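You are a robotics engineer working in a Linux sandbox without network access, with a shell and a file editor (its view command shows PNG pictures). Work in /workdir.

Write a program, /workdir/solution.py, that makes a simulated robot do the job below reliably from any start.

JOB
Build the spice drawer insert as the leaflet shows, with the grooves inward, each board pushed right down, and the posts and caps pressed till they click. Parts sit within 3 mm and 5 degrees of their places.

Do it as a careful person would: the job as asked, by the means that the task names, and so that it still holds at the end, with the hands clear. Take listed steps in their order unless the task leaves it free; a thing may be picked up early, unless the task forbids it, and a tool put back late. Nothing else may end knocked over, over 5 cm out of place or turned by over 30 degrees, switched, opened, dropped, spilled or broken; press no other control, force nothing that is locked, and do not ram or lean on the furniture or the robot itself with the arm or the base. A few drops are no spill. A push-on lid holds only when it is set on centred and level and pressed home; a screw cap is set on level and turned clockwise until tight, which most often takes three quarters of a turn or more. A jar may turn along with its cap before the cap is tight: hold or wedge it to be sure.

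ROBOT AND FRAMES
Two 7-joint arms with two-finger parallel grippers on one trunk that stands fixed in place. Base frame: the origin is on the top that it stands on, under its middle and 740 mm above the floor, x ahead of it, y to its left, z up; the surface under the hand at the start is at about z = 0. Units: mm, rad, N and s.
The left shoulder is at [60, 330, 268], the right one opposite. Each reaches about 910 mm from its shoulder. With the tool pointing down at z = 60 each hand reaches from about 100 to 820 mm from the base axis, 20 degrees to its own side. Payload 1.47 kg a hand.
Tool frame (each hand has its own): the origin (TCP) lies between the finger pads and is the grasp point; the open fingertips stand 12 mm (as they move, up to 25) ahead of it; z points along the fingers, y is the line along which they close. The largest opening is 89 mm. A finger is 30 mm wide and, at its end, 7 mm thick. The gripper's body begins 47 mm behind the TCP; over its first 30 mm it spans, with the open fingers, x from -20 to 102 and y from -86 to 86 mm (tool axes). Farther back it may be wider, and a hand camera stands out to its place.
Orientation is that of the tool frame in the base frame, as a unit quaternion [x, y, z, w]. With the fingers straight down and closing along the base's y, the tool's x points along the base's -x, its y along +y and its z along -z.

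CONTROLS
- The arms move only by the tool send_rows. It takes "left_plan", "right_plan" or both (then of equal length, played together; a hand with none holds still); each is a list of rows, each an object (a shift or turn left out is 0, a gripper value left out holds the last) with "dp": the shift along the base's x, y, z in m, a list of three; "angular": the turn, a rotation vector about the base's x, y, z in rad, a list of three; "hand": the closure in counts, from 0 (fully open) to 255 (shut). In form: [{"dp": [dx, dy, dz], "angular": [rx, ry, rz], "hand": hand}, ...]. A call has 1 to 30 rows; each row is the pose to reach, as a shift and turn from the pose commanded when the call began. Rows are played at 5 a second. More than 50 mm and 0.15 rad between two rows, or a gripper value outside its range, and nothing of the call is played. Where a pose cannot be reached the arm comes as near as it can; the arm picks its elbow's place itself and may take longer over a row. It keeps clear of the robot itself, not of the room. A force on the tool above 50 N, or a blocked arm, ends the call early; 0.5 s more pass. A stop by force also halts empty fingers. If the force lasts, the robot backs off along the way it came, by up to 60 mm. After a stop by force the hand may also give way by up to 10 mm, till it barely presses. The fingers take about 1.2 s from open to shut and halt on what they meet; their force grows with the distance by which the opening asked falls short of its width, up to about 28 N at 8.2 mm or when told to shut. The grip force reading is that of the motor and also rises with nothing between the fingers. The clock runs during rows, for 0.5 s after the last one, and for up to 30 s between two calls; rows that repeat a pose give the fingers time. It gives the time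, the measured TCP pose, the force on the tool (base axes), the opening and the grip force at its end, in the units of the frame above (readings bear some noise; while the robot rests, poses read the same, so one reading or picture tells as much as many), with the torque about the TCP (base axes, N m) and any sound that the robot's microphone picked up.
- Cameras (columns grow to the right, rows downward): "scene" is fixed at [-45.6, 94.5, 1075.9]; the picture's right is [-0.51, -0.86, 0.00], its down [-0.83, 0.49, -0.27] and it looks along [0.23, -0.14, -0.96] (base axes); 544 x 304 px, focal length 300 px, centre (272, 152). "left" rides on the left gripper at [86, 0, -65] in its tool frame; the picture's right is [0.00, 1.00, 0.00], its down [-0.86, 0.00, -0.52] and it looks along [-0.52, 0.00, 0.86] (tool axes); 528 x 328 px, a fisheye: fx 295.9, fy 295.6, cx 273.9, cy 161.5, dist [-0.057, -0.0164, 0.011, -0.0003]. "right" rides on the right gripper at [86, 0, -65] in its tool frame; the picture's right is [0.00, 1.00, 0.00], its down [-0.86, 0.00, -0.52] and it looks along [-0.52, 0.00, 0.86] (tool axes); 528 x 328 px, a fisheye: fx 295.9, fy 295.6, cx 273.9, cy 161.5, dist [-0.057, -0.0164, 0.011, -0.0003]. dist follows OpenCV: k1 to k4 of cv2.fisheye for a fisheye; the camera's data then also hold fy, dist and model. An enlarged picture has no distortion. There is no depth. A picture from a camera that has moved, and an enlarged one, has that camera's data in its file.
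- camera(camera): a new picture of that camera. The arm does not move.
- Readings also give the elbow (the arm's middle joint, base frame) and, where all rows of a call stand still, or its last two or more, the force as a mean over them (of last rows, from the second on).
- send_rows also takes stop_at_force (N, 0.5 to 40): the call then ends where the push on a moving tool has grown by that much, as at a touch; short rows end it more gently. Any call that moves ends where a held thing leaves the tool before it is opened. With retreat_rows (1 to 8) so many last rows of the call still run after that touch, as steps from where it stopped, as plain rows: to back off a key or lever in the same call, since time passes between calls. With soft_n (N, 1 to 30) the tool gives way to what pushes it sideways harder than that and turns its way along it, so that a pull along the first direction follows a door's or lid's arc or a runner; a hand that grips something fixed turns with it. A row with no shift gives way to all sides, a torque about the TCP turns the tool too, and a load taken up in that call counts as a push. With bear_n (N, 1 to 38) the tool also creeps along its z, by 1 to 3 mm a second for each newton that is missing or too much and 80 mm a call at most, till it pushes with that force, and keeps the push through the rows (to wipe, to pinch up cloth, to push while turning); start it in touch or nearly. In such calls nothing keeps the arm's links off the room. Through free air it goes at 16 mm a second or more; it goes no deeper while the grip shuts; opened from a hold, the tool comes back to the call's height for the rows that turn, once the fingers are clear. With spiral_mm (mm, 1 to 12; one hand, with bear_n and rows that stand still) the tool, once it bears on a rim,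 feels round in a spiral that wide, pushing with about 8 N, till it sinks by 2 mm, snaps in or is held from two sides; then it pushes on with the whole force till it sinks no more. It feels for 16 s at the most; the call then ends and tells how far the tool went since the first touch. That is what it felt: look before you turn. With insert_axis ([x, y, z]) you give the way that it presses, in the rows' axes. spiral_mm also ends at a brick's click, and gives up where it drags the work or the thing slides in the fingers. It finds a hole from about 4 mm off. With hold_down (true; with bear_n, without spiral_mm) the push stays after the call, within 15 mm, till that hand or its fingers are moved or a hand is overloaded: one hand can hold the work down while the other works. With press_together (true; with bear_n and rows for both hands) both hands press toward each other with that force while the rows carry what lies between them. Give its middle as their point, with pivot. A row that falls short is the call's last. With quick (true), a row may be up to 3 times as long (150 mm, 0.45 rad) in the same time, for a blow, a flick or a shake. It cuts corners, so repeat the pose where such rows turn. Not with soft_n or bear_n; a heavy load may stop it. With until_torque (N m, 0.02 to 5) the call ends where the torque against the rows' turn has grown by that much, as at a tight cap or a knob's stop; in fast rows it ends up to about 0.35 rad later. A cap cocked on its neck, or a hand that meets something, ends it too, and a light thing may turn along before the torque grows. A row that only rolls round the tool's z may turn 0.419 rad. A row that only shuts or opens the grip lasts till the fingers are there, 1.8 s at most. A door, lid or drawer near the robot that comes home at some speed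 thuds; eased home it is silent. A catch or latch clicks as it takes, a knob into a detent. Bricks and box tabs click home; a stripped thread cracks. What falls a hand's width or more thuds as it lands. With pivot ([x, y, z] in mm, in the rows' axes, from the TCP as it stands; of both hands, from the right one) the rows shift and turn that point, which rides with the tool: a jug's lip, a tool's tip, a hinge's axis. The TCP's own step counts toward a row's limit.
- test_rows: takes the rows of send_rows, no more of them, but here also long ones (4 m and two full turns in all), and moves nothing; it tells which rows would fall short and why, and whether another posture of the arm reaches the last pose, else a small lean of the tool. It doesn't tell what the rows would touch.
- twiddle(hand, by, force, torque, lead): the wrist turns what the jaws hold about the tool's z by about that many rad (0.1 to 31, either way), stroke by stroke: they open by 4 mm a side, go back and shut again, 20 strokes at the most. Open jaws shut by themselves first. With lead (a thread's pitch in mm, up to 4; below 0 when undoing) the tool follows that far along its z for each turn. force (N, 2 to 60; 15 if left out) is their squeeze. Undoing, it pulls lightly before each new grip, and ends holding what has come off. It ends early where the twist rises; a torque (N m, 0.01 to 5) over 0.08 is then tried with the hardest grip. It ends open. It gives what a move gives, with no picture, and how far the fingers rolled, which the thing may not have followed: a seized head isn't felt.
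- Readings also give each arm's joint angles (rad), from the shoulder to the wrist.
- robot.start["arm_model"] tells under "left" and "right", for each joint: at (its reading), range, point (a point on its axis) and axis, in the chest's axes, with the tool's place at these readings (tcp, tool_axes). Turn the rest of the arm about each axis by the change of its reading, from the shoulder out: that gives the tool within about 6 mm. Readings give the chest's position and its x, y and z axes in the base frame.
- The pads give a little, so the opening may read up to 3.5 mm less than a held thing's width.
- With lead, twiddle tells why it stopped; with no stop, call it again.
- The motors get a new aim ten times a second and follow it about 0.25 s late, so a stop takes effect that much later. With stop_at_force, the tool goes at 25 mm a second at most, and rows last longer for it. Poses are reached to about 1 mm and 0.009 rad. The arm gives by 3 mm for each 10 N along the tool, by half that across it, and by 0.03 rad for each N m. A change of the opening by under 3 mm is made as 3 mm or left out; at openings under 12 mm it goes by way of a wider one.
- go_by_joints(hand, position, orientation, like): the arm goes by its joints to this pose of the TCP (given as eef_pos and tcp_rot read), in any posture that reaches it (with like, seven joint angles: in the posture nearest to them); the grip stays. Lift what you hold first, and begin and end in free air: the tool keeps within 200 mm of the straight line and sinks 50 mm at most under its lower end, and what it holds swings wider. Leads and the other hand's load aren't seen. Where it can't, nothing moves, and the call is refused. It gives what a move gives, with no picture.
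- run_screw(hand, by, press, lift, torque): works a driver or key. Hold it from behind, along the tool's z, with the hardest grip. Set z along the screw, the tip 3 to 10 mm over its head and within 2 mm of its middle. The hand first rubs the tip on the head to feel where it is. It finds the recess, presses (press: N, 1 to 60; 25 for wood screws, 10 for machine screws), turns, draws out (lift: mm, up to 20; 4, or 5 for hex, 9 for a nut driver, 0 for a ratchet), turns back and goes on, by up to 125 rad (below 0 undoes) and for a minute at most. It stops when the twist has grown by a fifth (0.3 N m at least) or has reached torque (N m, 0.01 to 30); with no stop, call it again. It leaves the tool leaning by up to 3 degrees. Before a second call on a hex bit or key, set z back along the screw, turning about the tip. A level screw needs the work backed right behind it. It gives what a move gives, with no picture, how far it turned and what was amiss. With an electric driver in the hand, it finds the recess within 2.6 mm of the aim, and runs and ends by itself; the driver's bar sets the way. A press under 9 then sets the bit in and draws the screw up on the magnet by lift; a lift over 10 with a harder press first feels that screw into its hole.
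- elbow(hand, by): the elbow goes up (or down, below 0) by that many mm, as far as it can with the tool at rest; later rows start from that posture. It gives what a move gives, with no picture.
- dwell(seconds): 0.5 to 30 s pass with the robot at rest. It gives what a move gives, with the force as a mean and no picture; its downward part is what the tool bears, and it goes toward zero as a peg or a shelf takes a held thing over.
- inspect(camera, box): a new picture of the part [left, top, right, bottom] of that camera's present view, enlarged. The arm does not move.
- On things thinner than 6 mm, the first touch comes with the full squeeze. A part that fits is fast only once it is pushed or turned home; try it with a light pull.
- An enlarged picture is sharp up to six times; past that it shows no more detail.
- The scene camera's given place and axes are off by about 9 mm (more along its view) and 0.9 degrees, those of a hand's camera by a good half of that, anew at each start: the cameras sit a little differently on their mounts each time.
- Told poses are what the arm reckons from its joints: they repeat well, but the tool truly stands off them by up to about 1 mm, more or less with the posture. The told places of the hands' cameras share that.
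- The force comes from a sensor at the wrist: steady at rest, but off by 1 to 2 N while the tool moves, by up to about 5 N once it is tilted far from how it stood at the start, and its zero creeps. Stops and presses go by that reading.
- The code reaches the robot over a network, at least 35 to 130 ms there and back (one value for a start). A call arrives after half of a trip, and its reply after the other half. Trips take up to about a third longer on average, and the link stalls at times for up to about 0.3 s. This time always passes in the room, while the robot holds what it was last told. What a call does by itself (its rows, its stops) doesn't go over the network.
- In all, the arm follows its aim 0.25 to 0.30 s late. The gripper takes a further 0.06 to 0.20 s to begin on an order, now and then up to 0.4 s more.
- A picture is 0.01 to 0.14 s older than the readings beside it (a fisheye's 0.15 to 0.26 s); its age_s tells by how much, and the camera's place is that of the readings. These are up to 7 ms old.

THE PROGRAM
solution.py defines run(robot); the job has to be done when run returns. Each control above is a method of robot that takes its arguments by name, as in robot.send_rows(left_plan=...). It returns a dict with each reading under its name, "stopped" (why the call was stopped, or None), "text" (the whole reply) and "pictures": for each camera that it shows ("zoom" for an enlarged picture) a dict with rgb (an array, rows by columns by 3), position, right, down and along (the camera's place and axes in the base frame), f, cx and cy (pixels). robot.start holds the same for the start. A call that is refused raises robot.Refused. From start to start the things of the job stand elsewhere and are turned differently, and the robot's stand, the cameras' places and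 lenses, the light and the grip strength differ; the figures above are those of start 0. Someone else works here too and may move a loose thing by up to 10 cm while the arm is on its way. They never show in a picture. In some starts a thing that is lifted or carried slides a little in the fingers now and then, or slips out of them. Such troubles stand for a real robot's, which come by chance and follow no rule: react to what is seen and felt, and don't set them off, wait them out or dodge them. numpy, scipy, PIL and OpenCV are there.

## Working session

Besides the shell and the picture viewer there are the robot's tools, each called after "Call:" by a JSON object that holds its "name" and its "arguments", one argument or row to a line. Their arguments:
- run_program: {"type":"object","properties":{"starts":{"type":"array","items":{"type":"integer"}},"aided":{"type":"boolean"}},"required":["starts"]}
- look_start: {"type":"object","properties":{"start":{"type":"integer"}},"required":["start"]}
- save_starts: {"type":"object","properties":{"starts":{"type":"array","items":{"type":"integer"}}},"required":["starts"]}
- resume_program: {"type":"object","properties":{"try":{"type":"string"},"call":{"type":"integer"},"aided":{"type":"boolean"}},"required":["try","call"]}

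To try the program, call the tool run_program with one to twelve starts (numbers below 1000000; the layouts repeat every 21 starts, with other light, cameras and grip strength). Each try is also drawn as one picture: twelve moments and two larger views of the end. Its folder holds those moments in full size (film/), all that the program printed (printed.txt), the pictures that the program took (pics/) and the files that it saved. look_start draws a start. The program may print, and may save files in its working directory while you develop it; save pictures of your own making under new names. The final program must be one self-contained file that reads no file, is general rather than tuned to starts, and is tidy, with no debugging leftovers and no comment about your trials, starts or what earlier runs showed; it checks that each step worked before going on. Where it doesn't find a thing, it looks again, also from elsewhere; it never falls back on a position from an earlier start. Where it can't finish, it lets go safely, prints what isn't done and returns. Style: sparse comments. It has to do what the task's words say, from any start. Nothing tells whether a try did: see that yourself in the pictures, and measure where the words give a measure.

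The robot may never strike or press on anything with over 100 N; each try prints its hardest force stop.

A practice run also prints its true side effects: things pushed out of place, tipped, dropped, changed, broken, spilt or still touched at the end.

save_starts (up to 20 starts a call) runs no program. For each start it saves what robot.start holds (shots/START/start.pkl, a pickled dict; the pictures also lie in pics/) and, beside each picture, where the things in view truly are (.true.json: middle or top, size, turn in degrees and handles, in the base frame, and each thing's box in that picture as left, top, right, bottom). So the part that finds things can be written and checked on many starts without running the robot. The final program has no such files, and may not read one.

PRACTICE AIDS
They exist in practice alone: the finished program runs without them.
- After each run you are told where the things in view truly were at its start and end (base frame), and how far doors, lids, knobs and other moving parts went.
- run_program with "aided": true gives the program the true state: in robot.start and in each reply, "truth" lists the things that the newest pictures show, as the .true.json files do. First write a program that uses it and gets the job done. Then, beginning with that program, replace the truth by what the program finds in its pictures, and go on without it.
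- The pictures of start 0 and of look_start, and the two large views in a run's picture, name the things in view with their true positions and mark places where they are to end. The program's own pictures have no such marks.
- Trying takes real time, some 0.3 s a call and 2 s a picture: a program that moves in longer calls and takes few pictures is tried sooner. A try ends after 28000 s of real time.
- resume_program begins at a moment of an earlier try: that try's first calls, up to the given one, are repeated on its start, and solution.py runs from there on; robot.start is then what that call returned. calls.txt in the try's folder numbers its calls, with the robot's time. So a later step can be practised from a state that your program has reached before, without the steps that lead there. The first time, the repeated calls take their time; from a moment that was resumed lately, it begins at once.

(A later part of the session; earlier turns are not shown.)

View /workdir/tmp/s.png

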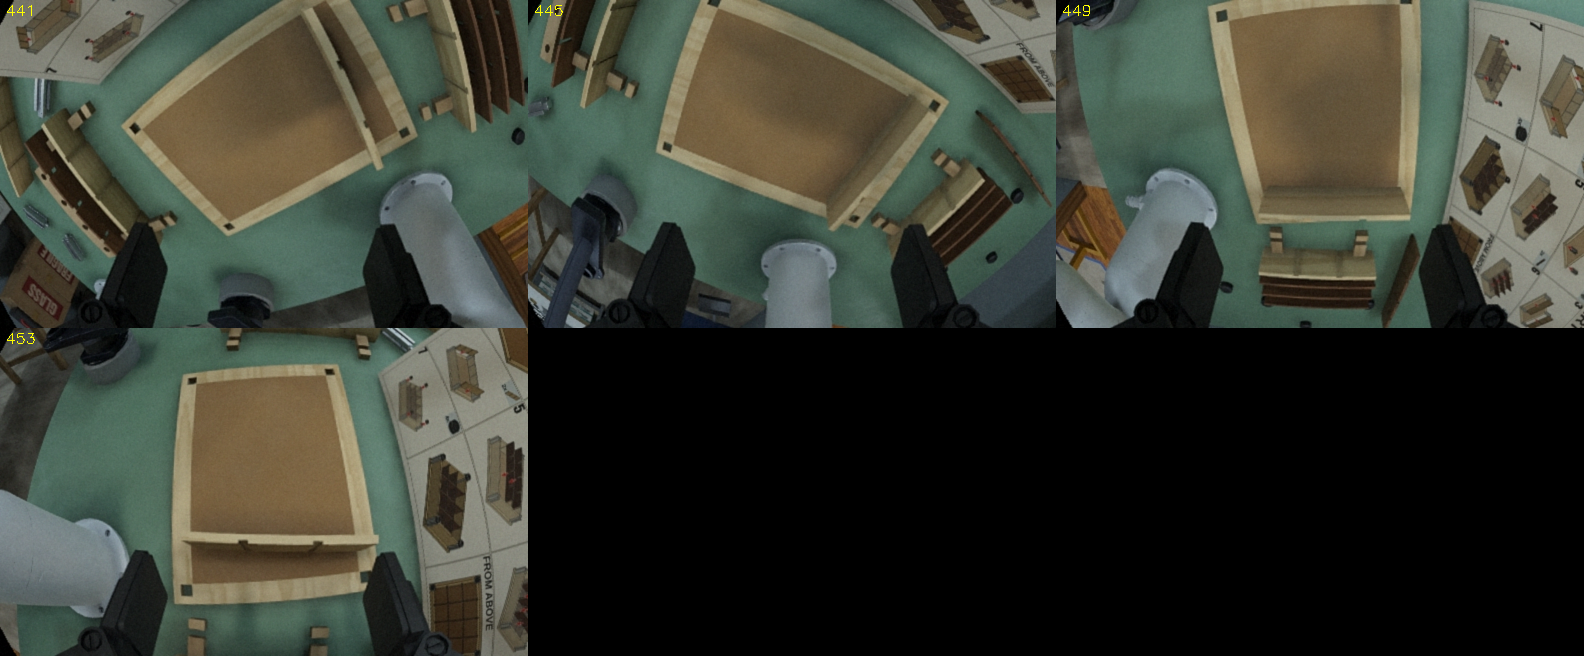

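```bash
cd /workdir && wc -l src/*.py && cat mk.sh && cat src/a_core.py
```

```text
  218 src/a_core.py
  257 src/b_see.py
  220 src/c_parts.py
  199 src/c_stray.py
  175 src/d_arm.py
   88 src/e_room.py
  837 src/f_job.py
 1994 total
#!/bin/bash
cd /workdir; cat src/[a-z]*.py $@ exp/devwrap.py > solution.py; python -m py_compile solution.py; wc -l solution.py
"""Builds the spice drawer insert: posts, sides, dividers and caps, in the leaflet's order."""
import collections
import contextlib
import copy
import functools
import itertools

import cv2
import numpy as np
from scipy.ndimage import gaussian_filter1d
from scipy.spatial.transform import Rotation

DOWN = np.diag([-1.0, 1.0, -1.0])
LENS = np.array([[0.0, -0.8561, -0.5168, 86.2], [1.0, 0.0, 0.0, 0.0],
                 [0.0, -0.5168, 0.8561, -64.6], [0.0, 0.0, 0.0, 1.0]])
MOUNT_PRIOR = (0.5, 0.5, 0.5, 0.25, 0.25, 0.25)
TIP = 25.3


class Trouble(Exception):
    """A step did not go as planned."""


class Short(Trouble):
    """An arm could not follow its path."""


class Lost(Trouble):
    """A part is not where it was last seen."""


class Stuck(Lost):
    """No part of a kind can be taken."""


# ---------------------------------------------------------------- geometry

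def rot(axis, deg):
    return Rotation.from_euler(axis, deg, degrees=True).as_matrix()


def frame(p=(0, 0, 0), R=None):
    T = np.eye(4)
    T[:3, 3] = p
    if R is not None:
        T[:3, :3] = R
    return T


def flat(x, y, yaw=0.0, z=0.0):
    return frame((x, y, z), rot('z', yaw))


def inv(T):
    return frame(-T[:3, :3].T @ T[:3, 3], T[:3, :3].T)


def apply(T, P):
    return np.asarray(P, float) @ T[:3, :3].T + T[:3, 3]


def moved(T, dx=0.0, dy=0.0, dz=0.0):
    return frame((dx, dy, dz)) @ T


def at_height(T, z):
    return moved(T, dz=z - T[2, 3])


def twist(v):
    """Frame from a shift in mm and a rotation vector in mrad."""
    return frame(v[:3], Rotation.from_rotvec(np.asarray(v[3:6]) / 1000).as_matrix())


def gap(A, B):
    """Shift and rotation vector that take A to B."""
    return B[:3, 3] - A[:3, 3], Rotation.from_matrix(B[:3, :3] @ A[:3, :3].T).as_rotvec()


def near(A, B, mm, deg):
    d, w = gap(A, B)
    return norm(d) <= mm and norm(w) <= np.radians(deg)


def blend(A, B, t):
    d, w = gap(A, B)
    return frame(A[:3, 3] + t * d, Rotation.from_rotvec(t * w).as_matrix() @ A[:3, :3])


def nudged(T, v):
    """T shifted by v[:3] and turned about its own origin by the rotation vector v[3:]."""
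    return frame(T[:3, 3] + v[:3], Rotation.from_rotvec(v[3:]).as_matrix() @ T[:3, :3])


def fill(path, step, turn):
    """Poses along a path, after its first one, at most a step and a turn apart."""
    poses = []
    for A, B in zip(path, path[1:]):
        d, w = gap(A, B)
        n = int(np.ceil(max(norm(d) / step, norm(w) / turn) - 1e-6))
        poses += [blend(A, B, k / n) for k in range(1, n + 1)]
    return poses


def thinned(path, n):
    return [path[k] for k in np.unique(np.linspace(0, len(path) - 1, n).round().astype(int))]


def norm(v):
    return np.linalg.norm(v, axis=-1)


def wrap(deg, period=360.0):
    return (deg + period / 2) % period - period / 2


def yaw_of(T):
    return np.degrees(np.arctan2(T[1, 0], T[0, 0]))


def wrist(yaw, lean=0.0, roll=0.0):
    """Tool axes; a positive lean raises the camera's side, and without a roll the jaws close level."""
    return Rotation.from_euler('ZYX', (yaw, lean, roll), degrees=True).as_matrix() @ DOWN


def wrist_angles(T):
    R = T[:3, :3] @ DOWN
    yaw = np.degrees(np.arctan2(-R[0, 1], R[1, 1]) if abs(R[2, 1]) < abs(R[2, 0]) else np.arctan2(R[1, 0], R[0, 0]))
    R = rot('z', -yaw) @ R
    return np.r_[yaw, np.degrees(np.arctan2(-R[(2, 1), (0, 2)], R[(0, 1), (0, 1)]))]


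def eye_pose(eye, yaw, lean):
    R = wrist(yaw, lean)
    return frame(np.asarray(eye, float) - R @ LENS[:3, 3], R)


def view_pose(point, dist, yaw, lean, above=6.0):
    """Tool pose from which the point shows a little above the picture's middle."""
    R = wrist(yaw, lean)
    a = np.radians(above)
    return frame(np.asarray(point, float) - R @ apply(LENS, (0, -dist * np.sin(a), dist * np.cos(a))), R)


def within(T, P, a, b):
    q = apply(inv(T), P)
    return (np.abs(q[..., 0]) < a) & (np.abs(q[..., 1]) < b)


def box(lo, hi):
    lo, hi = np.array(lo, float), np.array(hi, float)
    return frame((lo + hi) / 2), np.abs(hi - lo) / 2


def posed(T, boxes):
    return [(T @ B, half) for B, half in boxes]


def skin(boxes, step):
    """Points on the faces of the boxes."""
    points = []
    for T, half in boxes:
        P = np.stack(np.meshgrid(*(np.linspace(-h, h, int(2 * h / step) + 2) for h in half)), -1).reshape(-1, 3)
        points.append(apply(T, P[(np.abs(P) > half - 1e-6).any(1)]))
    return np.concatenate(points)


def inside(P, boxes, grow=0.0):
    """Which points lie in one of the boxes."""
    out = np.zeros(P.shape[:-1], bool)
    for T, half in boxes:
        out |= (np.abs(apply(inv(T), P)) < half + grow).all(-1)
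    return out


def hidden(eye, P, boxes, grow=0.0):
    """Which points lie behind one of the boxes as seen from the eye."""
    out = np.zeros(P.shape[:-1], bool)
    for T, half in boxes:
        o = (eye - T[:3, 3]) @ T[:3, :3]
        d = (P - eye) @ T[:3, :3]
        d = np.where(np.abs(d) < 1e-9, 1e-9, d)
        a, b = (-half - grow - o) / d, (half + grow - o) / d
        near, far = np.minimum(a, b).max(-1), np.maximum(a, b).min(-1)
        out |= (near < far) & (far > 0) & (near < 1)
    return out


def tip_reach(width):
    return float(np.interp(width, [0, 25, 47, 68, 89], [24.6, TIP, 23.6, 19.2, 12.3]))


def finger_boxes(width):
    tip, y, boxes = tip_reach(width), width / 2, []
    for s in (1, -1):
        boxes += [box((-16.5, s * y, tip - 42), (16.5, s * (y + 7), tip)),
                  box((-8, s * y, tip - 42), (8, s * (y + 13), tip - 11)),
                  box((-17, s * y, tip - 62), (17, s * (y + 19), tip - 36)),
                  box((-17, s * y, tip - 95), (17, s * min(y + 53, 87), tip - 58))]
    return boxes


def hand_boxes(width):
    """The fingers, the gripper, its camera and the wrist."""
    return finger_boxes(width) + [box((-30, -56, -62), (30, 56, -35)), box((-41, -56, -152), (41, 56, -60)),
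                                  box((-60, -25, -118), (-30, 25, -73)), box((38, -30, -125), (116, 30, -62)),
                                  box((60, -30, -62), (104, 30, -44)), box((-46, -46, -292), (46, 46, -150))]


@functools.lru_cache
def hand_points(width):
    boxes = hand_boxes(width)
    return np.r_[skin(boxes[:8], 7), skin(boxes[8:-1], 10), skin(boxes[-1:], 16)]


RING = np.array([rot('z', a) @ ((76, 0, -247) + rot('y', b) @ (52, 0, 0)) for a in range(0, 360, 8) for b in range(0, 360, 20)])
```

```bash
cd /workdir && cat src/c_stray.py
```

```text
# ---------------------------------------------------------------- boards that have fallen

def box_edges(half, counts):
    """Points along a box's edges, the edges' directions, and the signs of the two faces that meet there."""
    rows = []
    for (axis, count), s, t in itertools.product(enumerate(counts), (1, -1), (1, -1)):
        along, signs = np.eye(3)[axis], np.insert((s, t), axis, 0)
        rows += [((signs + along * ((2 * k + 1) / count - 1)) * half, along, signs) for k in range(count)]
    return np.array(rows).transpose(1, 0, 2)


class Traces:
    """The edges in a view that belong to none of the known boxes, as vectors at twice the angle of their normals."""

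    def __init__(self, view, known):
        self.view, self.known = view, known + view.blockers
        P = np.concatenate([apply(T, box_edges(half, (1.5 * half).astype(int))[0]) for T, half in self.known])
        uv = view.px(P[~hidden(view.eye, P, self.known, -1)])
        self.free = np.ones(view.rgb.shape[:2], np.float32)
        self.free[tuple(uv[view.inside(uv)].round().astype(int).T[::-1])] = 0
        self.free = cv2.erode(self.free, np.ones((4, 4)))
        self.tones = np.log(view['colour'] + 0.04) @ np.array([[0.3, 0.5, 0.2], [1.5, -1.5, 0], [0, 1.5, -1.5]]).T
        dy, dx = np.gradient(cv2.GaussianBlur(self.tones, (0, 0), 0.5), axis=(0, 1))
        strength = np.hypot(norm(dx), norm(dy)) + 1e-6
        ridge = self.free * (strength / cv2.dilate(strength, np.ones((3, 3)))) ** 6 / (strength ** 2 + 0.045 ** 2)
        edges = np.dstack([ridge * (dx * dx - dy * dy).sum(2), ridge * 2 * (dx * dy).sum(2), self.free]).astype(np.float32)
        self.maps = {sharp: cv2.GaussianBlur(edges, (0, 0), blur) * np.float32((gain, gain, 1))
                     for sharp, blur, gain in ((True, 0.7, 2), (False, 2, 4))}

    def support(self, P, along, sharp=False):
        """How well edges at the points that run that way fit, and how much each point counts."""
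        uv = self.view.px(P)
        t = self.view.px(P + along) - uv
        u, v = np.moveaxis(t / (norm(t)[..., None] + 1e-9), -1, 0)
        a, b, free = np.moveaxis(self.view.sample(self.maps[sharp], uv), -1, 0)
        shown = self.view.inside(uv, 3)
        return shown * np.clip(a * (v * v - u * u) - 2 * b * u * v, -0.5, 1), shown * (0.4 + 0.6 * free)

    def segments(self):
        """Long straight edges of wood, as the pairs of points where their ends' rays meet the table."""
        view, found = self.view, []
        P = grid(around(frame(view.eye - view.cam[:3, 2] * view.eye[2] / min(view.cam[2, 2], -0.5)), 250), 1.0, 0.0)
        uv = view.px(P)
        wanted = cv2.dilate(view.sample(view['wood'], uv), np.ones((7, 7))) * view.sample(self.free, uv) * view.inside(uv, 4)
        tones = view.sample(self.tones, uv)
        for tone in (60 * tones[..., 0] + 170, 100 * tones[..., 2] + 90):
            lines = cv2.createLineSegmentDetector(scale=0.6).detect(np.clip(tone, 0, 255).astype(np.uint8))[0]
            for a, b in np.reshape([] if lines is None else lines, (-1, 2, 2)):
                u, v = np.linspace(a, b, 12).clip(0, len(P) - 1).astype(int).T
                if norm(b - a) > 40 and wanted[v, u].mean() > 0.55:
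                    found.append(P[0, 0] + np.c_[[a, b], (0, 0)])
        return found


def spot_edges(traces, relief):
    """Straight edges in space that the views agree on and that stand clear of the relief, the best first."""
    heights, share, found = np.arange(2, 125, 5.0), np.linspace(0.05, 0.95, 8)[:, None], []
    for trace in traces:
        eye = trace.view.eye
        for ends in trace.segments():
            a, b = (end + np.outer(heights / eye[2], eye - end) for end in ends)
            i, j = np.nonzero(np.abs(np.subtract.outer(heights, heights)) < 0.5 * norm(ends[1] - ends[0]))
            step = (b[j] - a[i])[:, None]
            P = a[i, None] + share * step
            fits, weights = sum(np.array(other.support(P, step / 100)).sum(2) * (other is not trace) for other in traces)
            scores = fits / (weights + 6)
            k = scores.argmax()
            if scores[k] > 0.3 and (relief.depths(P[k], 2) < 0).mean() > 0.4:
                found.append((scores[k] * norm(step[k, 0]) ** 0.5, a[i[k]], b[j[k]]))
    edges = []
    for _, a, b in sorted(found, key=lambda f: -f[0]):
        if not any(norm(np.cross([a - c, b - c], d - c)).max() < 4 * norm(d - c) for c, d in edges):
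            edges.append((a, b))
    return edges


def lengthwise(middle, x):
    """The frame that has its x that way and its y level."""
    x = x / norm(x)
    y = np.cross((0, 0, 1), x) / norm(x[:2])
    return frame(middle, np.c_[x, y, np.cross(x, y)])


class Slab:
    """The shape of a board about its middle, by which it is found in any attitude."""

    def __init__(self, board):
        self.board, self.half = board, board.body[0][1]
        self.P, self.along, self.signs = box_edges(self.half, (10, 0, 4))
        self.face = grid((-0.9, 0.91, -0.7, 0.71), 0.45, 0.0)[..., (0, 2, 1)].reshape(-1, 3) * self.half

    def rate(self, traces, poses, sharp=False):
        """How well the views show the board at each of the poses; all but the first only count as near that one."""
        R, p = np.swapaxes(poses[:, :3, :3], 1, 2), poses[:, None, :3, 3]
        P, along, face = self.P @ R + p, self.along @ R, self.face @ R + p
        total, weight = np.zeros((2, *P.shape[:2]))
        for trace in traces:
            view, (fits, counts) = trace.view, trace.support(P, along, sharp)
            shown = (((view.eye - p) @ poses[:, :3, :3] - self.P) * self.signs).max(2) > 0
            if sharp:
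                shown &= ~hidden(view.eye, P[0], trace.known, -2)
            uv = view.px(face)
            bare = (view.sample(view['table'], uv) * view.inside(uv)).mean(1, keepdims=True)
            total, weight = total + shown * (fits - 2 * bare * counts), weight + shown * counts
        rims = [self.signs[:, axis] == s for axis in (2, 0) for s in (1, -1)]
        return np.dot((0.3, 0.3, 0.2, 0.2), [total[:, k].sum(1) / (weight[:, k].sum(1) + k.sum() / 3) for k in rims])

    def refine(self, traces, T, spread=(3, 3, 3, 100, 25, 25)):
        """The best rating near the pose, and where it is."""
        random = np.random.default_rng(0)
        for k in range(10):
            line = lengthwise(T[:3, 3], T[:3, 0])
            steps = random.normal(size=(100, 6)) * spread * 0.75 ** k * (np.arange(100) > 0)[:, None]
            scores = self.rate(traces, np.array([line @ twist(v) for v in steps]) @ inv(line) @ T, k > 2)
            T = line @ twist(steps[scores.argsort()[-5:]].mean(0)) @ inv(line) @ T
        return self.rate(traces, T[None], True)[0], T

    def guess(self, traces, a, b):
        """The best rating and pose of the board with one of its long edges on the line from a to b."""
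        line, play = lengthwise((a + b) / 2, b - a), max(self.half[0] - norm(b - a) / 2, 0) + 8
        poses = np.array([line @ frame(R=rot('x', roll)) @ frame(self.half * (0, side, -1)) for roll in range(-135, 136, 9) for side in (1, -1)])
        poses = np.concatenate([frame(line[:3, 0] * shift) @ poses for shift in np.arange(-play, play + 1, 4)])
        traces = sorted(traces, key=lambda trace: norm(trace.view.px(line[:3, 3]) - trace.view.c))[:7]
        scores = self.rate(traces, poses) - (poses[:, 2, 3] - np.abs(poses[:, 2, :3]) @ self.half < -5)
        return scores.max(), poses[scores.argmax()], traces

    def slots(self, traces, T):
        """How well the views that face the board show its slots."""
        P, total = np.array([(x + dx, 0, self.board.slotted * z) for x in self.board.slots for dx in (3, -3) for z in (7, 12, 17, 22)]), 0
        for trace in traces:
            eye = apply(inv(T), trace.view.eye)
            fits = trace.support(apply(T, P + (0, np.sign(eye[1]) * self.half[1], 0)), T[:3, 2])[0]
            total += fits.clip(0).sum() * ramp(abs(eye[1]) / norm(eye), 0.25, 0.5)
        return total

    def spot(self, traces, edges):
        """The rating and the pose of the board that shows best on any of the edges."""
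        guesses = sorted((self.guess(traces, *edge) for edge in edges[:16]), key=lambda guess: -guess[0])
        found = [(*self.refine(close, T), close) for _, T, close in guesses[:5]]
        found = [(rating, T, close) for rating, T, close in found if inside(apply(T, 0.8 * self.face), close[0].known).mean() < 0.2]
        log('spot', self.board.name, len(edges), [round(float(f[0]), 2) for f in found])
        if not found:
            return 0, None
        _, T, close = max(found, key=lambda f: f[0])
        rating, T = self.refine(close, T, (2, 1.5, 1.5, 50, 12, 12))
        log('slots', [round(float(self.slots(traces, Q)), 1) for Q in (T, T @ frame(R=rot('x', 180)))] if self.board.slots else '')
        T = max((T, T @ frame(R=rot('x', 180))), key=lambda Q: 3 * Q[2, 2] + (self.slots(traces, Q) if self.board.slots else 0))
        return rating, T @ inv(self.board.body[0][0])


class Fallen:
    """A board that lies astray: steep, and then taken by its faces, or flat, and then taken by its long edges.

    Its frame lies under the middle of the board as the jaws will set it straight, with x along it.
    """
    hands, turns, rest = dict(left=0, right=1), [np.eye(4)], np.eye(4)

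    def __init__(self, board, T):
        self.board, self.name, self.width = board, board.name, board.width
        middle, half = board.body[0]
        line = lengthwise(apply(T, middle[:3, 3]), T[:3, 0])
        tilted = inv(line) @ T @ middle
        roll = np.degrees(np.arctan2(tilted[2, 1], tilted[1, 1]))
        quarters, reach = round(roll / 90), np.abs(tilted[2, :3]) @ half
        self.flat, self.square = quarters % 2 == 1, abs(wrap(roll, 90)) < 8
        self.inverted = abs(quarters) == 2 and bool(board.slots)
        under = frame((0, 0, reach if self.flat else board.height - reach))
        self.pose, self.body = line @ inv(under), [(under @ tilted, half)]
        quarters *= self.flat or self.inverted
        self.straight = frame((0, 0, half[1 if self.flat else 2]), rot('x', 90 * quarters)) @ inv(middle)

    def grasps(self):
        _, y, z = skin(self.body, 2).T
        depths = ((0, -5), (1, 0.5)) if self.flat else ((0, z.max() - 26), (2, z.max() - 17), (5, z.max() - 11))
        grasps = []
        for (cost, tips), x, yaw, lean, room in itertools.product(depths, np.linspace(-1, 1, 9), (0, 180), (0, 15, -15, 30), (16, 9)):
            span = y[z > tips]
            width = np.ptp(span)
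            tool = moved(low_pinch(x * (self.board.length / 2 - 14), yaw, lean, tip_reach(width)), 0, span.min() + width / 2, tips - 1.5)
            grasps.append(Grasp(cost + abs(x) + abs(lean) / 6 + 16 / room, tool, width, width + room, max(width - self.width - 1, 0)))
        return grasps

    def measure(self, view, T, known):
        rating, Q = Slab(self.board).refine([Traces(view, known)], T @ self.body[0][0], (2, 3, 0, 0, 0, 15))
        log('measure', round(rating, 2), gap(T @ self.body[0][0], Q))
        return Q @ inv(self.body[0][0]) if rating > 0.12 else None


def astray(board, T):
    kind = Fallen(board, T)
    return Thing(kind, kind.pose)


def resting(kind, T):
    """What a part is once it has been set down in that pose."""
    if not isinstance(kind, Fallen):
        return Thing(kind, T)
    return astray(kind.board, T @ kind.straight) if kind.flat or kind.inverted else Thing(kind.board, T @ kind.straight, doubt=-5)
```

```bash
cd /workdir && sed -n 1,420p src/f_job.py
```

```text
# ---------------------------------------------------------------- the bench

OPEN, SAG, HOVER = 89, 12, 60
POSTURE = (0, -0.4, 0, 2.0, 0, 1.5, -1.57)
SURVEY = {'right': [((310, -180, 440), -90, 24), ((335, 75, 370), -90, 24), ((300, -445, 350), -90, 24),
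                    ((440, -510, 400), -100, 8), ((140, -590, 400), -160, 24)],
          'left': [((150, 160, 420), 70, 24), ((440, 190, 420), 90, 24)]}
CALIBRATION = {'right': [((70, -90, 300), -60, 30), ((-60, -10, 290), -25, 0), ((0, 130, 300), -90, 0),
                         ((0, 80, 230), -100, 35), ((110, 0, 260), -175, 0), ((60, 20, 210), -100, 35)],
               'left': [((-40, 110, 300), 20, 20), ((0, 60, 240), 90, 35), ((-20, 130, 300), -90, 0),
                        ((90, 20, 280), 170, 10)]}
RING_VIEWS = (-60, 50), (-60, 0), (0, 0), (60, 0), (60, 50), (0, 45)
HAUNTS = (340, -470), (360, 130)


class Bench:
    """Knows where things are, and moves the hands among them."""

    def __init__(self, robot):
        self.arms = self.left, self.right = Arm(robot, 'left'), Arm(robot, 'right')
        self.ground = ground_heights(self.arms)
        self.base, self.loose, self.fitted = None, [], []

    def busy(self):
        return next((arm for arm in self.arms if arm.load), None)

    def boxes(self, base=None, but=None):
        base = self.base if base is None else base
        return [b for thing in self.loose if thing is not but for b in thing.boxes()] + [b for thing in self.fitted for b in thing.boxes(base)]

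    def solids(self, but=None):
        return [] if self.base is None else self.boxes(but=but) + posed(self.base, BASE_BODY)

    def relief(self, but=None):
        return Relief(self.ground, self.solids(but))

    def go(self, arm, T, hand=None):
        """Takes a hand, with what it holds, over everything to the pose."""
        self.park(self.arms[arm is self.left])
        if not self.travel(arm, T, hand):
            self.home(arm)
            if not self.travel(arm, T, hand):
                raise Trouble('there is no clear way')

    def above(self, arm, T, height, hand, least):
        """Takes a hand over the pose: to the height and opening that are wished, or else to those that were tested."""
        self.park(self.arms[arm is self.left])
        if not self.travel(arm, moved(T, dz=height), hand):
            self.go(arm, moved(T, dz=HOVER), least)

    def travel(self, arm, T, hand=None, relief=None):
        path = self.way(arm, T, max(arm.width, hand or 0), arm.load, relief or self.relief())
        if not path:
            return False
        arm.parked = False
        try:
            arm.follow(path, hand=hand)
        except Short:
            return False
        arm.lift_elbow()
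        return True

    def way(self, arm, T, opening, load, relief, lead=(), then=()):
        """A clear path to the pose that the arm can follow, between a lead and a sequel if they are given, or None."""
        A = lead[-1] if lead else arm.aim
        load = skin(load.boxes(), 6) if load else np.zeros((0, 3))
        wide = [at_height(arm.outward(Q, 340), max(Q[2, 3], 200)) for Q in (A, T)]
        for via, delay in (([], 0), (wide, 0), ([], 0.3), (wide, 0.4)):
            poses = [Q for a, b in zip([A] + via, via + [T]) for Q in arm.swing(a, b, delay)]
            path = relief.over(poses, [np.r_[arm.points(Q, opening), apply(moved(Q, dz=-SAG), load)] for Q in poses])
            if path:
                verdict = arm.reaches([*lead, *thinned(path, 30 - len(lead) - len(then)), *then], opening)
                if verdict is not None:
                    return path if verdict else None
        return None

    def approach(self, arm, T, opening, load, relief, lead=()):
        """A few poses that lead over to the pose, down to it and up again, or None if the arm has no leeway there."""
        inward = (arm.shoulder - T[:3, 3]) * (1, 1, 0)
        then = [moved(T, *(4 * inward / norm(inward) - (0, 0, 2))), moved(T, dz=HOVER)]
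        path = self.way(arm, then[-1], opening, load, relief, lead, then)
        return path and thinned(path, 10) + then

    def home(self, arm):
        """Takes the arm to its usual posture, high above the table."""
        T = frame((330, 330 * arm.side, 360), wrist(90 * arm.side))
        if not self.travel(arm, T):
            arm.rise(360 - arm.aim[2, 3])
        arm.parked = False
        arm.jump(T, POSTURE)

    def park(self, arm):
        if not arm.parked:
            T = frame((290, 510 * arm.side, 330), wrist(130 * arm.side))
            if not self.travel(arm, T) or arm.wound():
                self.home(arm)
                self.travel(arm, T)
            arm.parked = True

    def wake(self):
        for arm in self.arms:
            x, y, _ = arm.pose[:3, 3]
            arm.follow([frame((min(x, 380), y, 370), arm.pose[:3, :3])], 45, hand=OPEN)
        for arm in self.arms:
            arm.jump(frame((330, 330 * arm.side, 350), wrist(90 * arm.side)), POSTURE)

    def visit(self, arm, T, relief):
        """Takes the hand to the pose if it can be there."""
        hand = None if arm.load else OPEN
        return arm.strain(T) + relief.crowding(arm.points(T, OPEN)) < np.inf and self.travel(arm, T, hand, relief)

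    def tour(self, arm, poses):
        """Pictures from those of the poses that the arm can take."""
        views, relief = [], self.relief()
        self.park(self.arms[arm is self.left])
        if arm.wound():
            self.home(arm)
        for T in poses:
            if self.visit(arm, T, relief):
                views.append(arm.look())
            else:
                log('skipped view', T[:3, 3], relief.crowding(arm.points(T, OPEN)))
        return views

    def survey(self, turn=0):
        return [view for arm in (self.left, self.right) for view in self.tour(
            arm, [eye_pose(eye, yaw + turn, lean) for eye, yaw, lean in SURVEY[arm.name]])]

    def get_to_know(self, turn):
        """Finds the base, learns how the cameras sit, maps the table and finds the parts."""
        views = self.survey(turn)
        self.base = next((T for T in map(spot_base, views[2:] + views[:2]) if T is not None), None)
        if self.base is None:
            raise Lost('the base was not found')
        self.ground, self.loose = ground_heights(self.arms, views, self.base), []
        for arm in (self.left, self.right):
            poses = [eye_pose(self.base[:3, 3] + offset, yaw, lean) for offset, yaw, lean in CALIBRATION[arm.name]]
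            more = self.tour(arm, poses)
            base, share = fit(more, BASE_EDGES, self.base, (0, 1, 2, 5), (14, 11, 8, 5, 3, 2, 1.2, 1.2), camera=arm.camera)
            log('cal', arm.name, len(more), base[:3, 3], round(yaw_of(base), 2), round(share, 2), arm.camera.mount)
            if share < 0.85 or len(more) < 3:
                arm.camera.mount = np.zeros(6)
                raise Lost('the base did not show clearly')
            self.base = base
        self.ground = ground_heights(self.arms, views, self.base)
        self.note(views, BOARDS)
        log('loose', sorted(collections.Counter(t.kind.name + t.kind.__class__.__name__[0] for t in self.loose).items()))

    def ring(self, point, turn):
        """Pictures of a place from several sides."""
        arm = self.left if point[1] > 60 else self.right
        yaw = np.degrees(np.arctan2(*(arm.shoulder[:2] - point)[::-1])) + turn
        return self.tour(arm, [view_pose((*point, 30), 310, yaw + side, lean) for side, lean in RING_VIEWS])

    def missing(self):
        wanted = collections.Counter(kind.name for kind, _ in STEPS[len(self.fitted):])
        return wanted - collections.Counter(thing.kind.name for thing in self.loose)

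    def take_stock(self, turn):
        """Looks over the table again for the base and the loose parts, and for missing ones first where the hand was."""
        places = [arm.pose[:2, 3] for arm in self.arms if not arm.parked] + [self.base[:2, 3], *HAUNTS]
        views = self.survey(turn)
        self.find_base(views)
        if self.busy():
            return
        self.loose = [thing for thing in self.loose if thing.kind in BOARDS]
        self.note(views)
        for place in places:
            if not self.missing():
                break
            log('missing', dict(self.missing()), place)
            views += self.ring(place, turn)
            self.note(views)
            while self.seek(views):
                self.note(views)
        log('loose', sorted(collections.Counter(t.kind.name + t.kind.__class__.__name__[0] for t in self.loose).items()))

    def seek(self, views):
        """Looks for a missing board in any attitude; True if one was found."""
        boards = [board for board in BOARDS if board.name in self.missing()]
        if not boards:
            return False
        traces = [Traces(view, self.solids()) for view in views]
        edges = spot_edges(traces, self.relief())
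        rating, T, board = max(((*Slab(board).spot(traces, edges), board) for board in boards), key=lambda found: found[0])
        if rating > 0.34:
            P = skin(posed(T, board.body), 6)
            sunk = self.base[2, 3] * within(self.base, P, 146, 106) - P[:, 2]
            self.loose.append(astray(board, moved(T, dz=np.clip(sunk.max(), 0, 4))))
            log('found', board.name, round(rating, 2), (T @ board.body[0][0])[:3, 3], round(yaw_of(T)), 'tilt', round(np.degrees(np.arccos(T[2, 2]))), data=_state(self))
        return rating > 0.34

    def find_base(self, views):
        views = [view for view in views if view.camera is self.right.camera]
        guesses, found = [self.base] + [T for T in map(spot_base, views) if T is not None], []
        for T in guesses:
            T = at_height(T, self.base[2, 3]) @ flat(0, 0, 180 * (abs(wrap(yaw_of(T) - yaw_of(self.base))) > 90))
            for reaches in ((12, 8, 5), (5, 3, 2, 1.2)):
                T, share = fit(views, BASE_EDGES, T, LEVEL, reaches, self.boxes(T))
            found.append((share, T))
            if share > 0.85:
                break
        share, T = max(found, key=lambda f: f[0])
        log('base', gap(self.base, T)[0], round(yaw_of(T) - yaw_of(self.base), 1), [round(f[0], 2) for f in found])
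        if share < 0.6:
            raise Lost('the base was not found')
        self.base = T

    def floor(self, kind, T):
        """The height of what a post or cap rests on there."""
        if within(self.base, T[:3, 3], 150, 110):
            return self.base[2, 3]
        return 1.0 if kind is STANDING and self.ground_at(T, 16) > 0 else 0.0

    def ground_at(self, T, reach):
        (x, y), n = np.round((T[:2, 3] - ROOM[::2]) / 2).astype(int), reach // 2
        return self.ground[y - n:y + n + 1, x - n:x + n + 1].max()

    def note(self, views, boards=()):
        """Lists the loose posts and caps anew, and upright boards of the given kinds."""
        self.loose, found = [thing for thing in self.loose if not isinstance(thing.kind, Small)], []
        known = [b for thing in self.fitted for b in thing.boxes(self.base)]
        for view in views:
            x, y, _ = view.eye
            area = max(x - 260, TABLE[0]), min(x + 260, TABLE[1]), max(y - 240, TABLE[2]), min(y + 240, TABLE[3])
            if boards:
                found += [(2 + thing.kind.length / 1000 - norm(thing.pose[:2, 3] - (x, y)) / 10000, thing)
                          for thing in spot_boards(view, area, self.base, known, boards)]
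            if view.smalls is None:
                view.smalls = [(score, kind, T) for kind in (LYING, STANDING, CAP) for score, T in kind.spot(view, area)]
            found += [(score - norm(T[:2, 3] - (x, y)) / 1000, Thing(kind, at_height(T, self.floor(kind, T))))
                      for score, kind, T in view.smalls if not hidden(view.eye, apply(T, (0, 0, kind.top)), known, 3)]
        for _, thing in sorted(found, key=lambda f: -f[0]):
            P = skin([(B, half * 0.7) for B, half in thing.boxes()], 8)
            if ((thing.kind not in BOARDS or thing.kind.name in self.missing()) and self.ground_at(thing.pose, 8) <= 20
                    and not inside(P, self.boxes(), 3).any()):
                self.loose.append(thing)

    def track(self, arm, view):
        """Measures the base anew, if enough of it is in view; False where it is not in its place."""
        blockers = self.boxes() + (arm.load.boxes(view.tool) if arm.load else [])
        if len(find_edges(view, BASE_EDGES, self.base, 1, blockers)[0]) < 30:
            log('track: not in view')
            return True
        base, share = fit([view], BASE_EDGES, self.base, LEVEL, (6, 3, 1.5, 1), blockers)
        log('track', gap(self.base, base)[0], round(yaw_of(base) - yaw_of(self.base), 2), round(share, 2))
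        if share > 0.45:
            self.base = base
        return share > 0.45

    def examine(self, arm, thing):
        """The pose of a part that is about where it is listed, or None."""
        view, kind, T = arm.look(), thing.kind, thing.pose
        if isinstance(kind, Fallen):
            return kind.measure(view, T, self.solids(but=thing))
        if kind in BOARDS:
            seen = kind.measure(view, T)
            return kind.spot(view, T) if seen is None else seen
        zoom = arm.zoom(view, kind.corners(T, 8))
        if zoom is None:
            return None
        turns = tuple(yaw_of(T) + np.arange(-12, 13, 4)) if kind is not CAP else (yaw_of(T),)
        starts = [Q for _, Q in kind.spot(zoom, around(T, 65), T[2, 3], 1, 1.0, turns) if norm(gap(T, Q)[0]) < 12]
        seen = next((Q for Q in (kind.measure(zoom, Q) for Q in starts + [T]) if Q is not None), None)
        log('examine', kind.name, len(starts), None if seen is None else (gap(T, seen)[0], round(wrap(yaw_of(seen) - yaw_of(T)), 1)), data=(kind.__class__.__name__, T, seen))
        return seen


# ---------------------------------------------------------------- a board into its grooves

RIM, STRIDE = 55.5, 2.4
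ALONG, ACROSS, SKEW, DEPTH, DIP = np.eye(5)


class Entry:
    """Feels a tipped board into its grooves, one end after the other.

    A state tells where the first end's lower corner is (along, across, below the rim) and how the other one differs.
    """

    def __init__(self, arm, goal):
        self.arm, self.size = arm, np.array([arm.load.kind.length / 2, 0, -arm.load.kind.height])
        self.state = -12 * (DEPTH + DIP)
        for yaw in (0, 180):
            self.held = arm.load.pose @ flat(0, 0, yaw)
            self.seat = goal @ self.held
            if arm.reaches([self.tool(self.state), self.tool(6 * DEPTH - 12 * DIP)]):
                break
        self.move(self.state)
        self.force, self.torque = arm.force, arm.torque

    def tool(self, state):
        along, across, skew, depth, dip = state
        R = Rotation.from_rotvec((0, -dip / 2 / self.size[0], -skew / 2 / self.size[0])).as_matrix()
        return self.seat @ frame(self.size + (along, across, RIM - depth), R) @ frame(-self.size) @ inv(self.held)

    def move(self, *states):
        self.state = states[-1]
        self.arm.send([self.tool(state) for state in states + states[-1:]])

    def bears(self, end):
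        """The upward force on the first (1) or the other (-1) end."""
        other = self.held[:3, 3] + self.held[:3, :3] @ (self.size * (-end, 1, 1))
        moment = self.arm.torque - self.torque - np.cross(self.arm.pose[:3, :3] @ other / 1000, self.arm.force - self.force)
        return -end * moment @ self.seat[:3, 1] * 500 / self.size[0]

    def probe(self, end, aside, down, strides):
        """Lowers an end by so many strides, trying further places to the sides as long as it comes to rest."""
        for shift in (0, 1, -2, 3, -4, 5, -6, 7, -8):
            if shift:
                lifted = self.state - 6 * down
                self.move(lifted, lifted + shift * aside, lifted + shift * aside, self.state + shift * aside)
            while self.bears(end) < 1.3:
                if strides == 0:
                    log('probe', end, self.state)
                    return True
                self.move(self.state + STRIDE * down)
                strides -= 1
            log('rests', end, self.state, round(self.bears(end), 1), round(self.bears(-end), 1))
            strides = max(strides, 1)
        return False

    def abut(self):
        """Slides the first end up to its groove's floor and eases it off again."""
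        while (self.force - self.arm.force) @ self.seat[:3, 0] < 1.5:
            if self.state @ ALONG > 5.5:
                raise Trouble('a board found no groove')
            self.move(self.state + 1.2 * ALONG)
        log('abut', self.state, (self.force - self.arm.force) @ self.seat[:3, :3])
        self.move(self.state - (1.2 if self.arm.load.kind.grooves else 2.4) * ALONG)

    def run(self):
        """Gives the tool's goal once both ends are in."""
        along = -1.2
        for _ in range(3):
            self.move(self.state - 12 * DEPTH, along * ALONG - 12 * (DEPTH + DIP), along * ALONG - 6 * DEPTH - 12 * DIP)
            if not self.probe(1, ACROSS, DEPTH, 5):
                along -= 2.4
                continue
            if self.bears(-1) > 1.3:
                break
            self.abut()
            if self.probe(-1, SKEW, DIP, 5):
                return self.tool(self.state * (ALONG + ACROSS + SKEW) + RIM * DEPTH)
            along = self.state @ ALONG + 2
        raise Trouble('a board did not enter its grooves')


# ---------------------------------------------------------------- the job

STEPS = ([(STANDING, flat(x, y, 0, -11)) for x, y in SOCKETS]
         + [(LONG_SIDE, flat(0, y, 180 * (y > 0), 55)) for y in (95, -95)]
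         + [(SHORT_SIDE, flat(x, 0, 90 * np.sign(x), 55)) for x in (135, -135)]
         + [(LONG_DIVIDER, flat(0, y, 0, 50)) for y in (31.7, -31.7)]
         + [(SHORT_DIVIDER, flat(x, 0, 90, 50)) for x in (0, 67.5, -67.5)]
         + [(CAP, flat(x, y, 0, 56)) for x, y in SOCKETS])

TURNS = (0, 0, 0, 20, -20, 10, -10, 0, 15, -15)

Choice = collections.namedtuple('Choice', 'cost tool part tag')


class Job(Bench):
    """Takes the parts to their seats, one by one."""

    def __init__(self, robot):
        super().__init__(robot)
        self.tried, self.ready, self.settled = collections.Counter(), False, np.eye(4)

    def ranked(self, arm, relief, items, grip, opening):
        """The items, (cost, pose of the part, tag), at which the hand fits, the cheapest first."""
        choices = [Choice(cost + arm.strain(T @ grip), T @ grip, T, tag) for cost, T, tag in items]
        choices = [c._replace(cost=c.cost + relief.crowding(arm.points(c.tool, opening))) for c in choices if c.cost < np.inf]
        return sorted((c for c in choices if c.cost < np.inf), key=lambda c: c.cost)

    @staticmethod
    def mark(arm, grasp):
        return arm.name, *np.round(grasp.pose[:3, 3] / 3)

    def plan(self, things, targets):
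        """The arm, the thing and the grasp with which it is best taken to one of the targets, or None."""
        relief, kind, options, leads = self.relief(), things[0].kind, [], {}
        sources = [(thing.doubt, thing.pose @ turn, thing) for thing in things for turn in kind.turns]
        for arm, grasp in itertools.product(self.arms, kind.grasps):
            picks = self.ranked(arm, relief, sources, grasp.pose, grasp.opening)
            cost = grasp.cost + kind.hands[arm.name] + 3 * self.tried[self.mark(arm, grasp)]
            options.append((cost, arm, grasp, picks, picks and self.ranked(arm, relief, targets, grasp.pose, grasp.width + 9)))
        for _ in range(80):
            options = [option for option in options if option[3] and option[4]]
            if not options:
                break
            _c, arm, grasp, picks, places = min(options, key=lambda o: o[0] + o[3][0].cost + o[4][0].cost)
            self.park(self.arms[arm is self.left])
            if arm.wound():
                self.home(arm)
            key = picks[0].tool.tobytes() + arm.aim.tobytes()
            if key not in leads:
                leads[key] = self.approach(arm, picks[0].tool, grasp.opening, None, relief)
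            if not leads[key]:
                del picks[0]
            elif not self.approach(arm, places[0].tool, grasp.width + 9, Thing(kind, inv(grasp.pose)), relief, leads[key]):
                del places[0]
            else:
                thing = picks[0].tag
                thing.pose = picks[0].part
                log('plan', arm.name, kind.name, _, np.round([_c, picks[0].cost, places[0].cost], 1), np.round(picks[0].tool[:2, 3]), np.round(wrist_angles(picks[0].tool)), np.round(wrist_angles(places[0].tool)))
                return arm, thing, grasp
        return None

    def choose(self, kind, targets):
        """A plan for a part of the kind, which is first dragged into the open if need be."""
        things = [thing for thing in self.loose if thing.kind is kind]
        for k in range(3 if things else 0):
            choice = self.plan(things, targets)
            if choice:
                return choice
            if k == 2 or not any(self.drag(thing) for thing in things):
                break
        raise Stuck(f'no {kind.name} can be taken')
```

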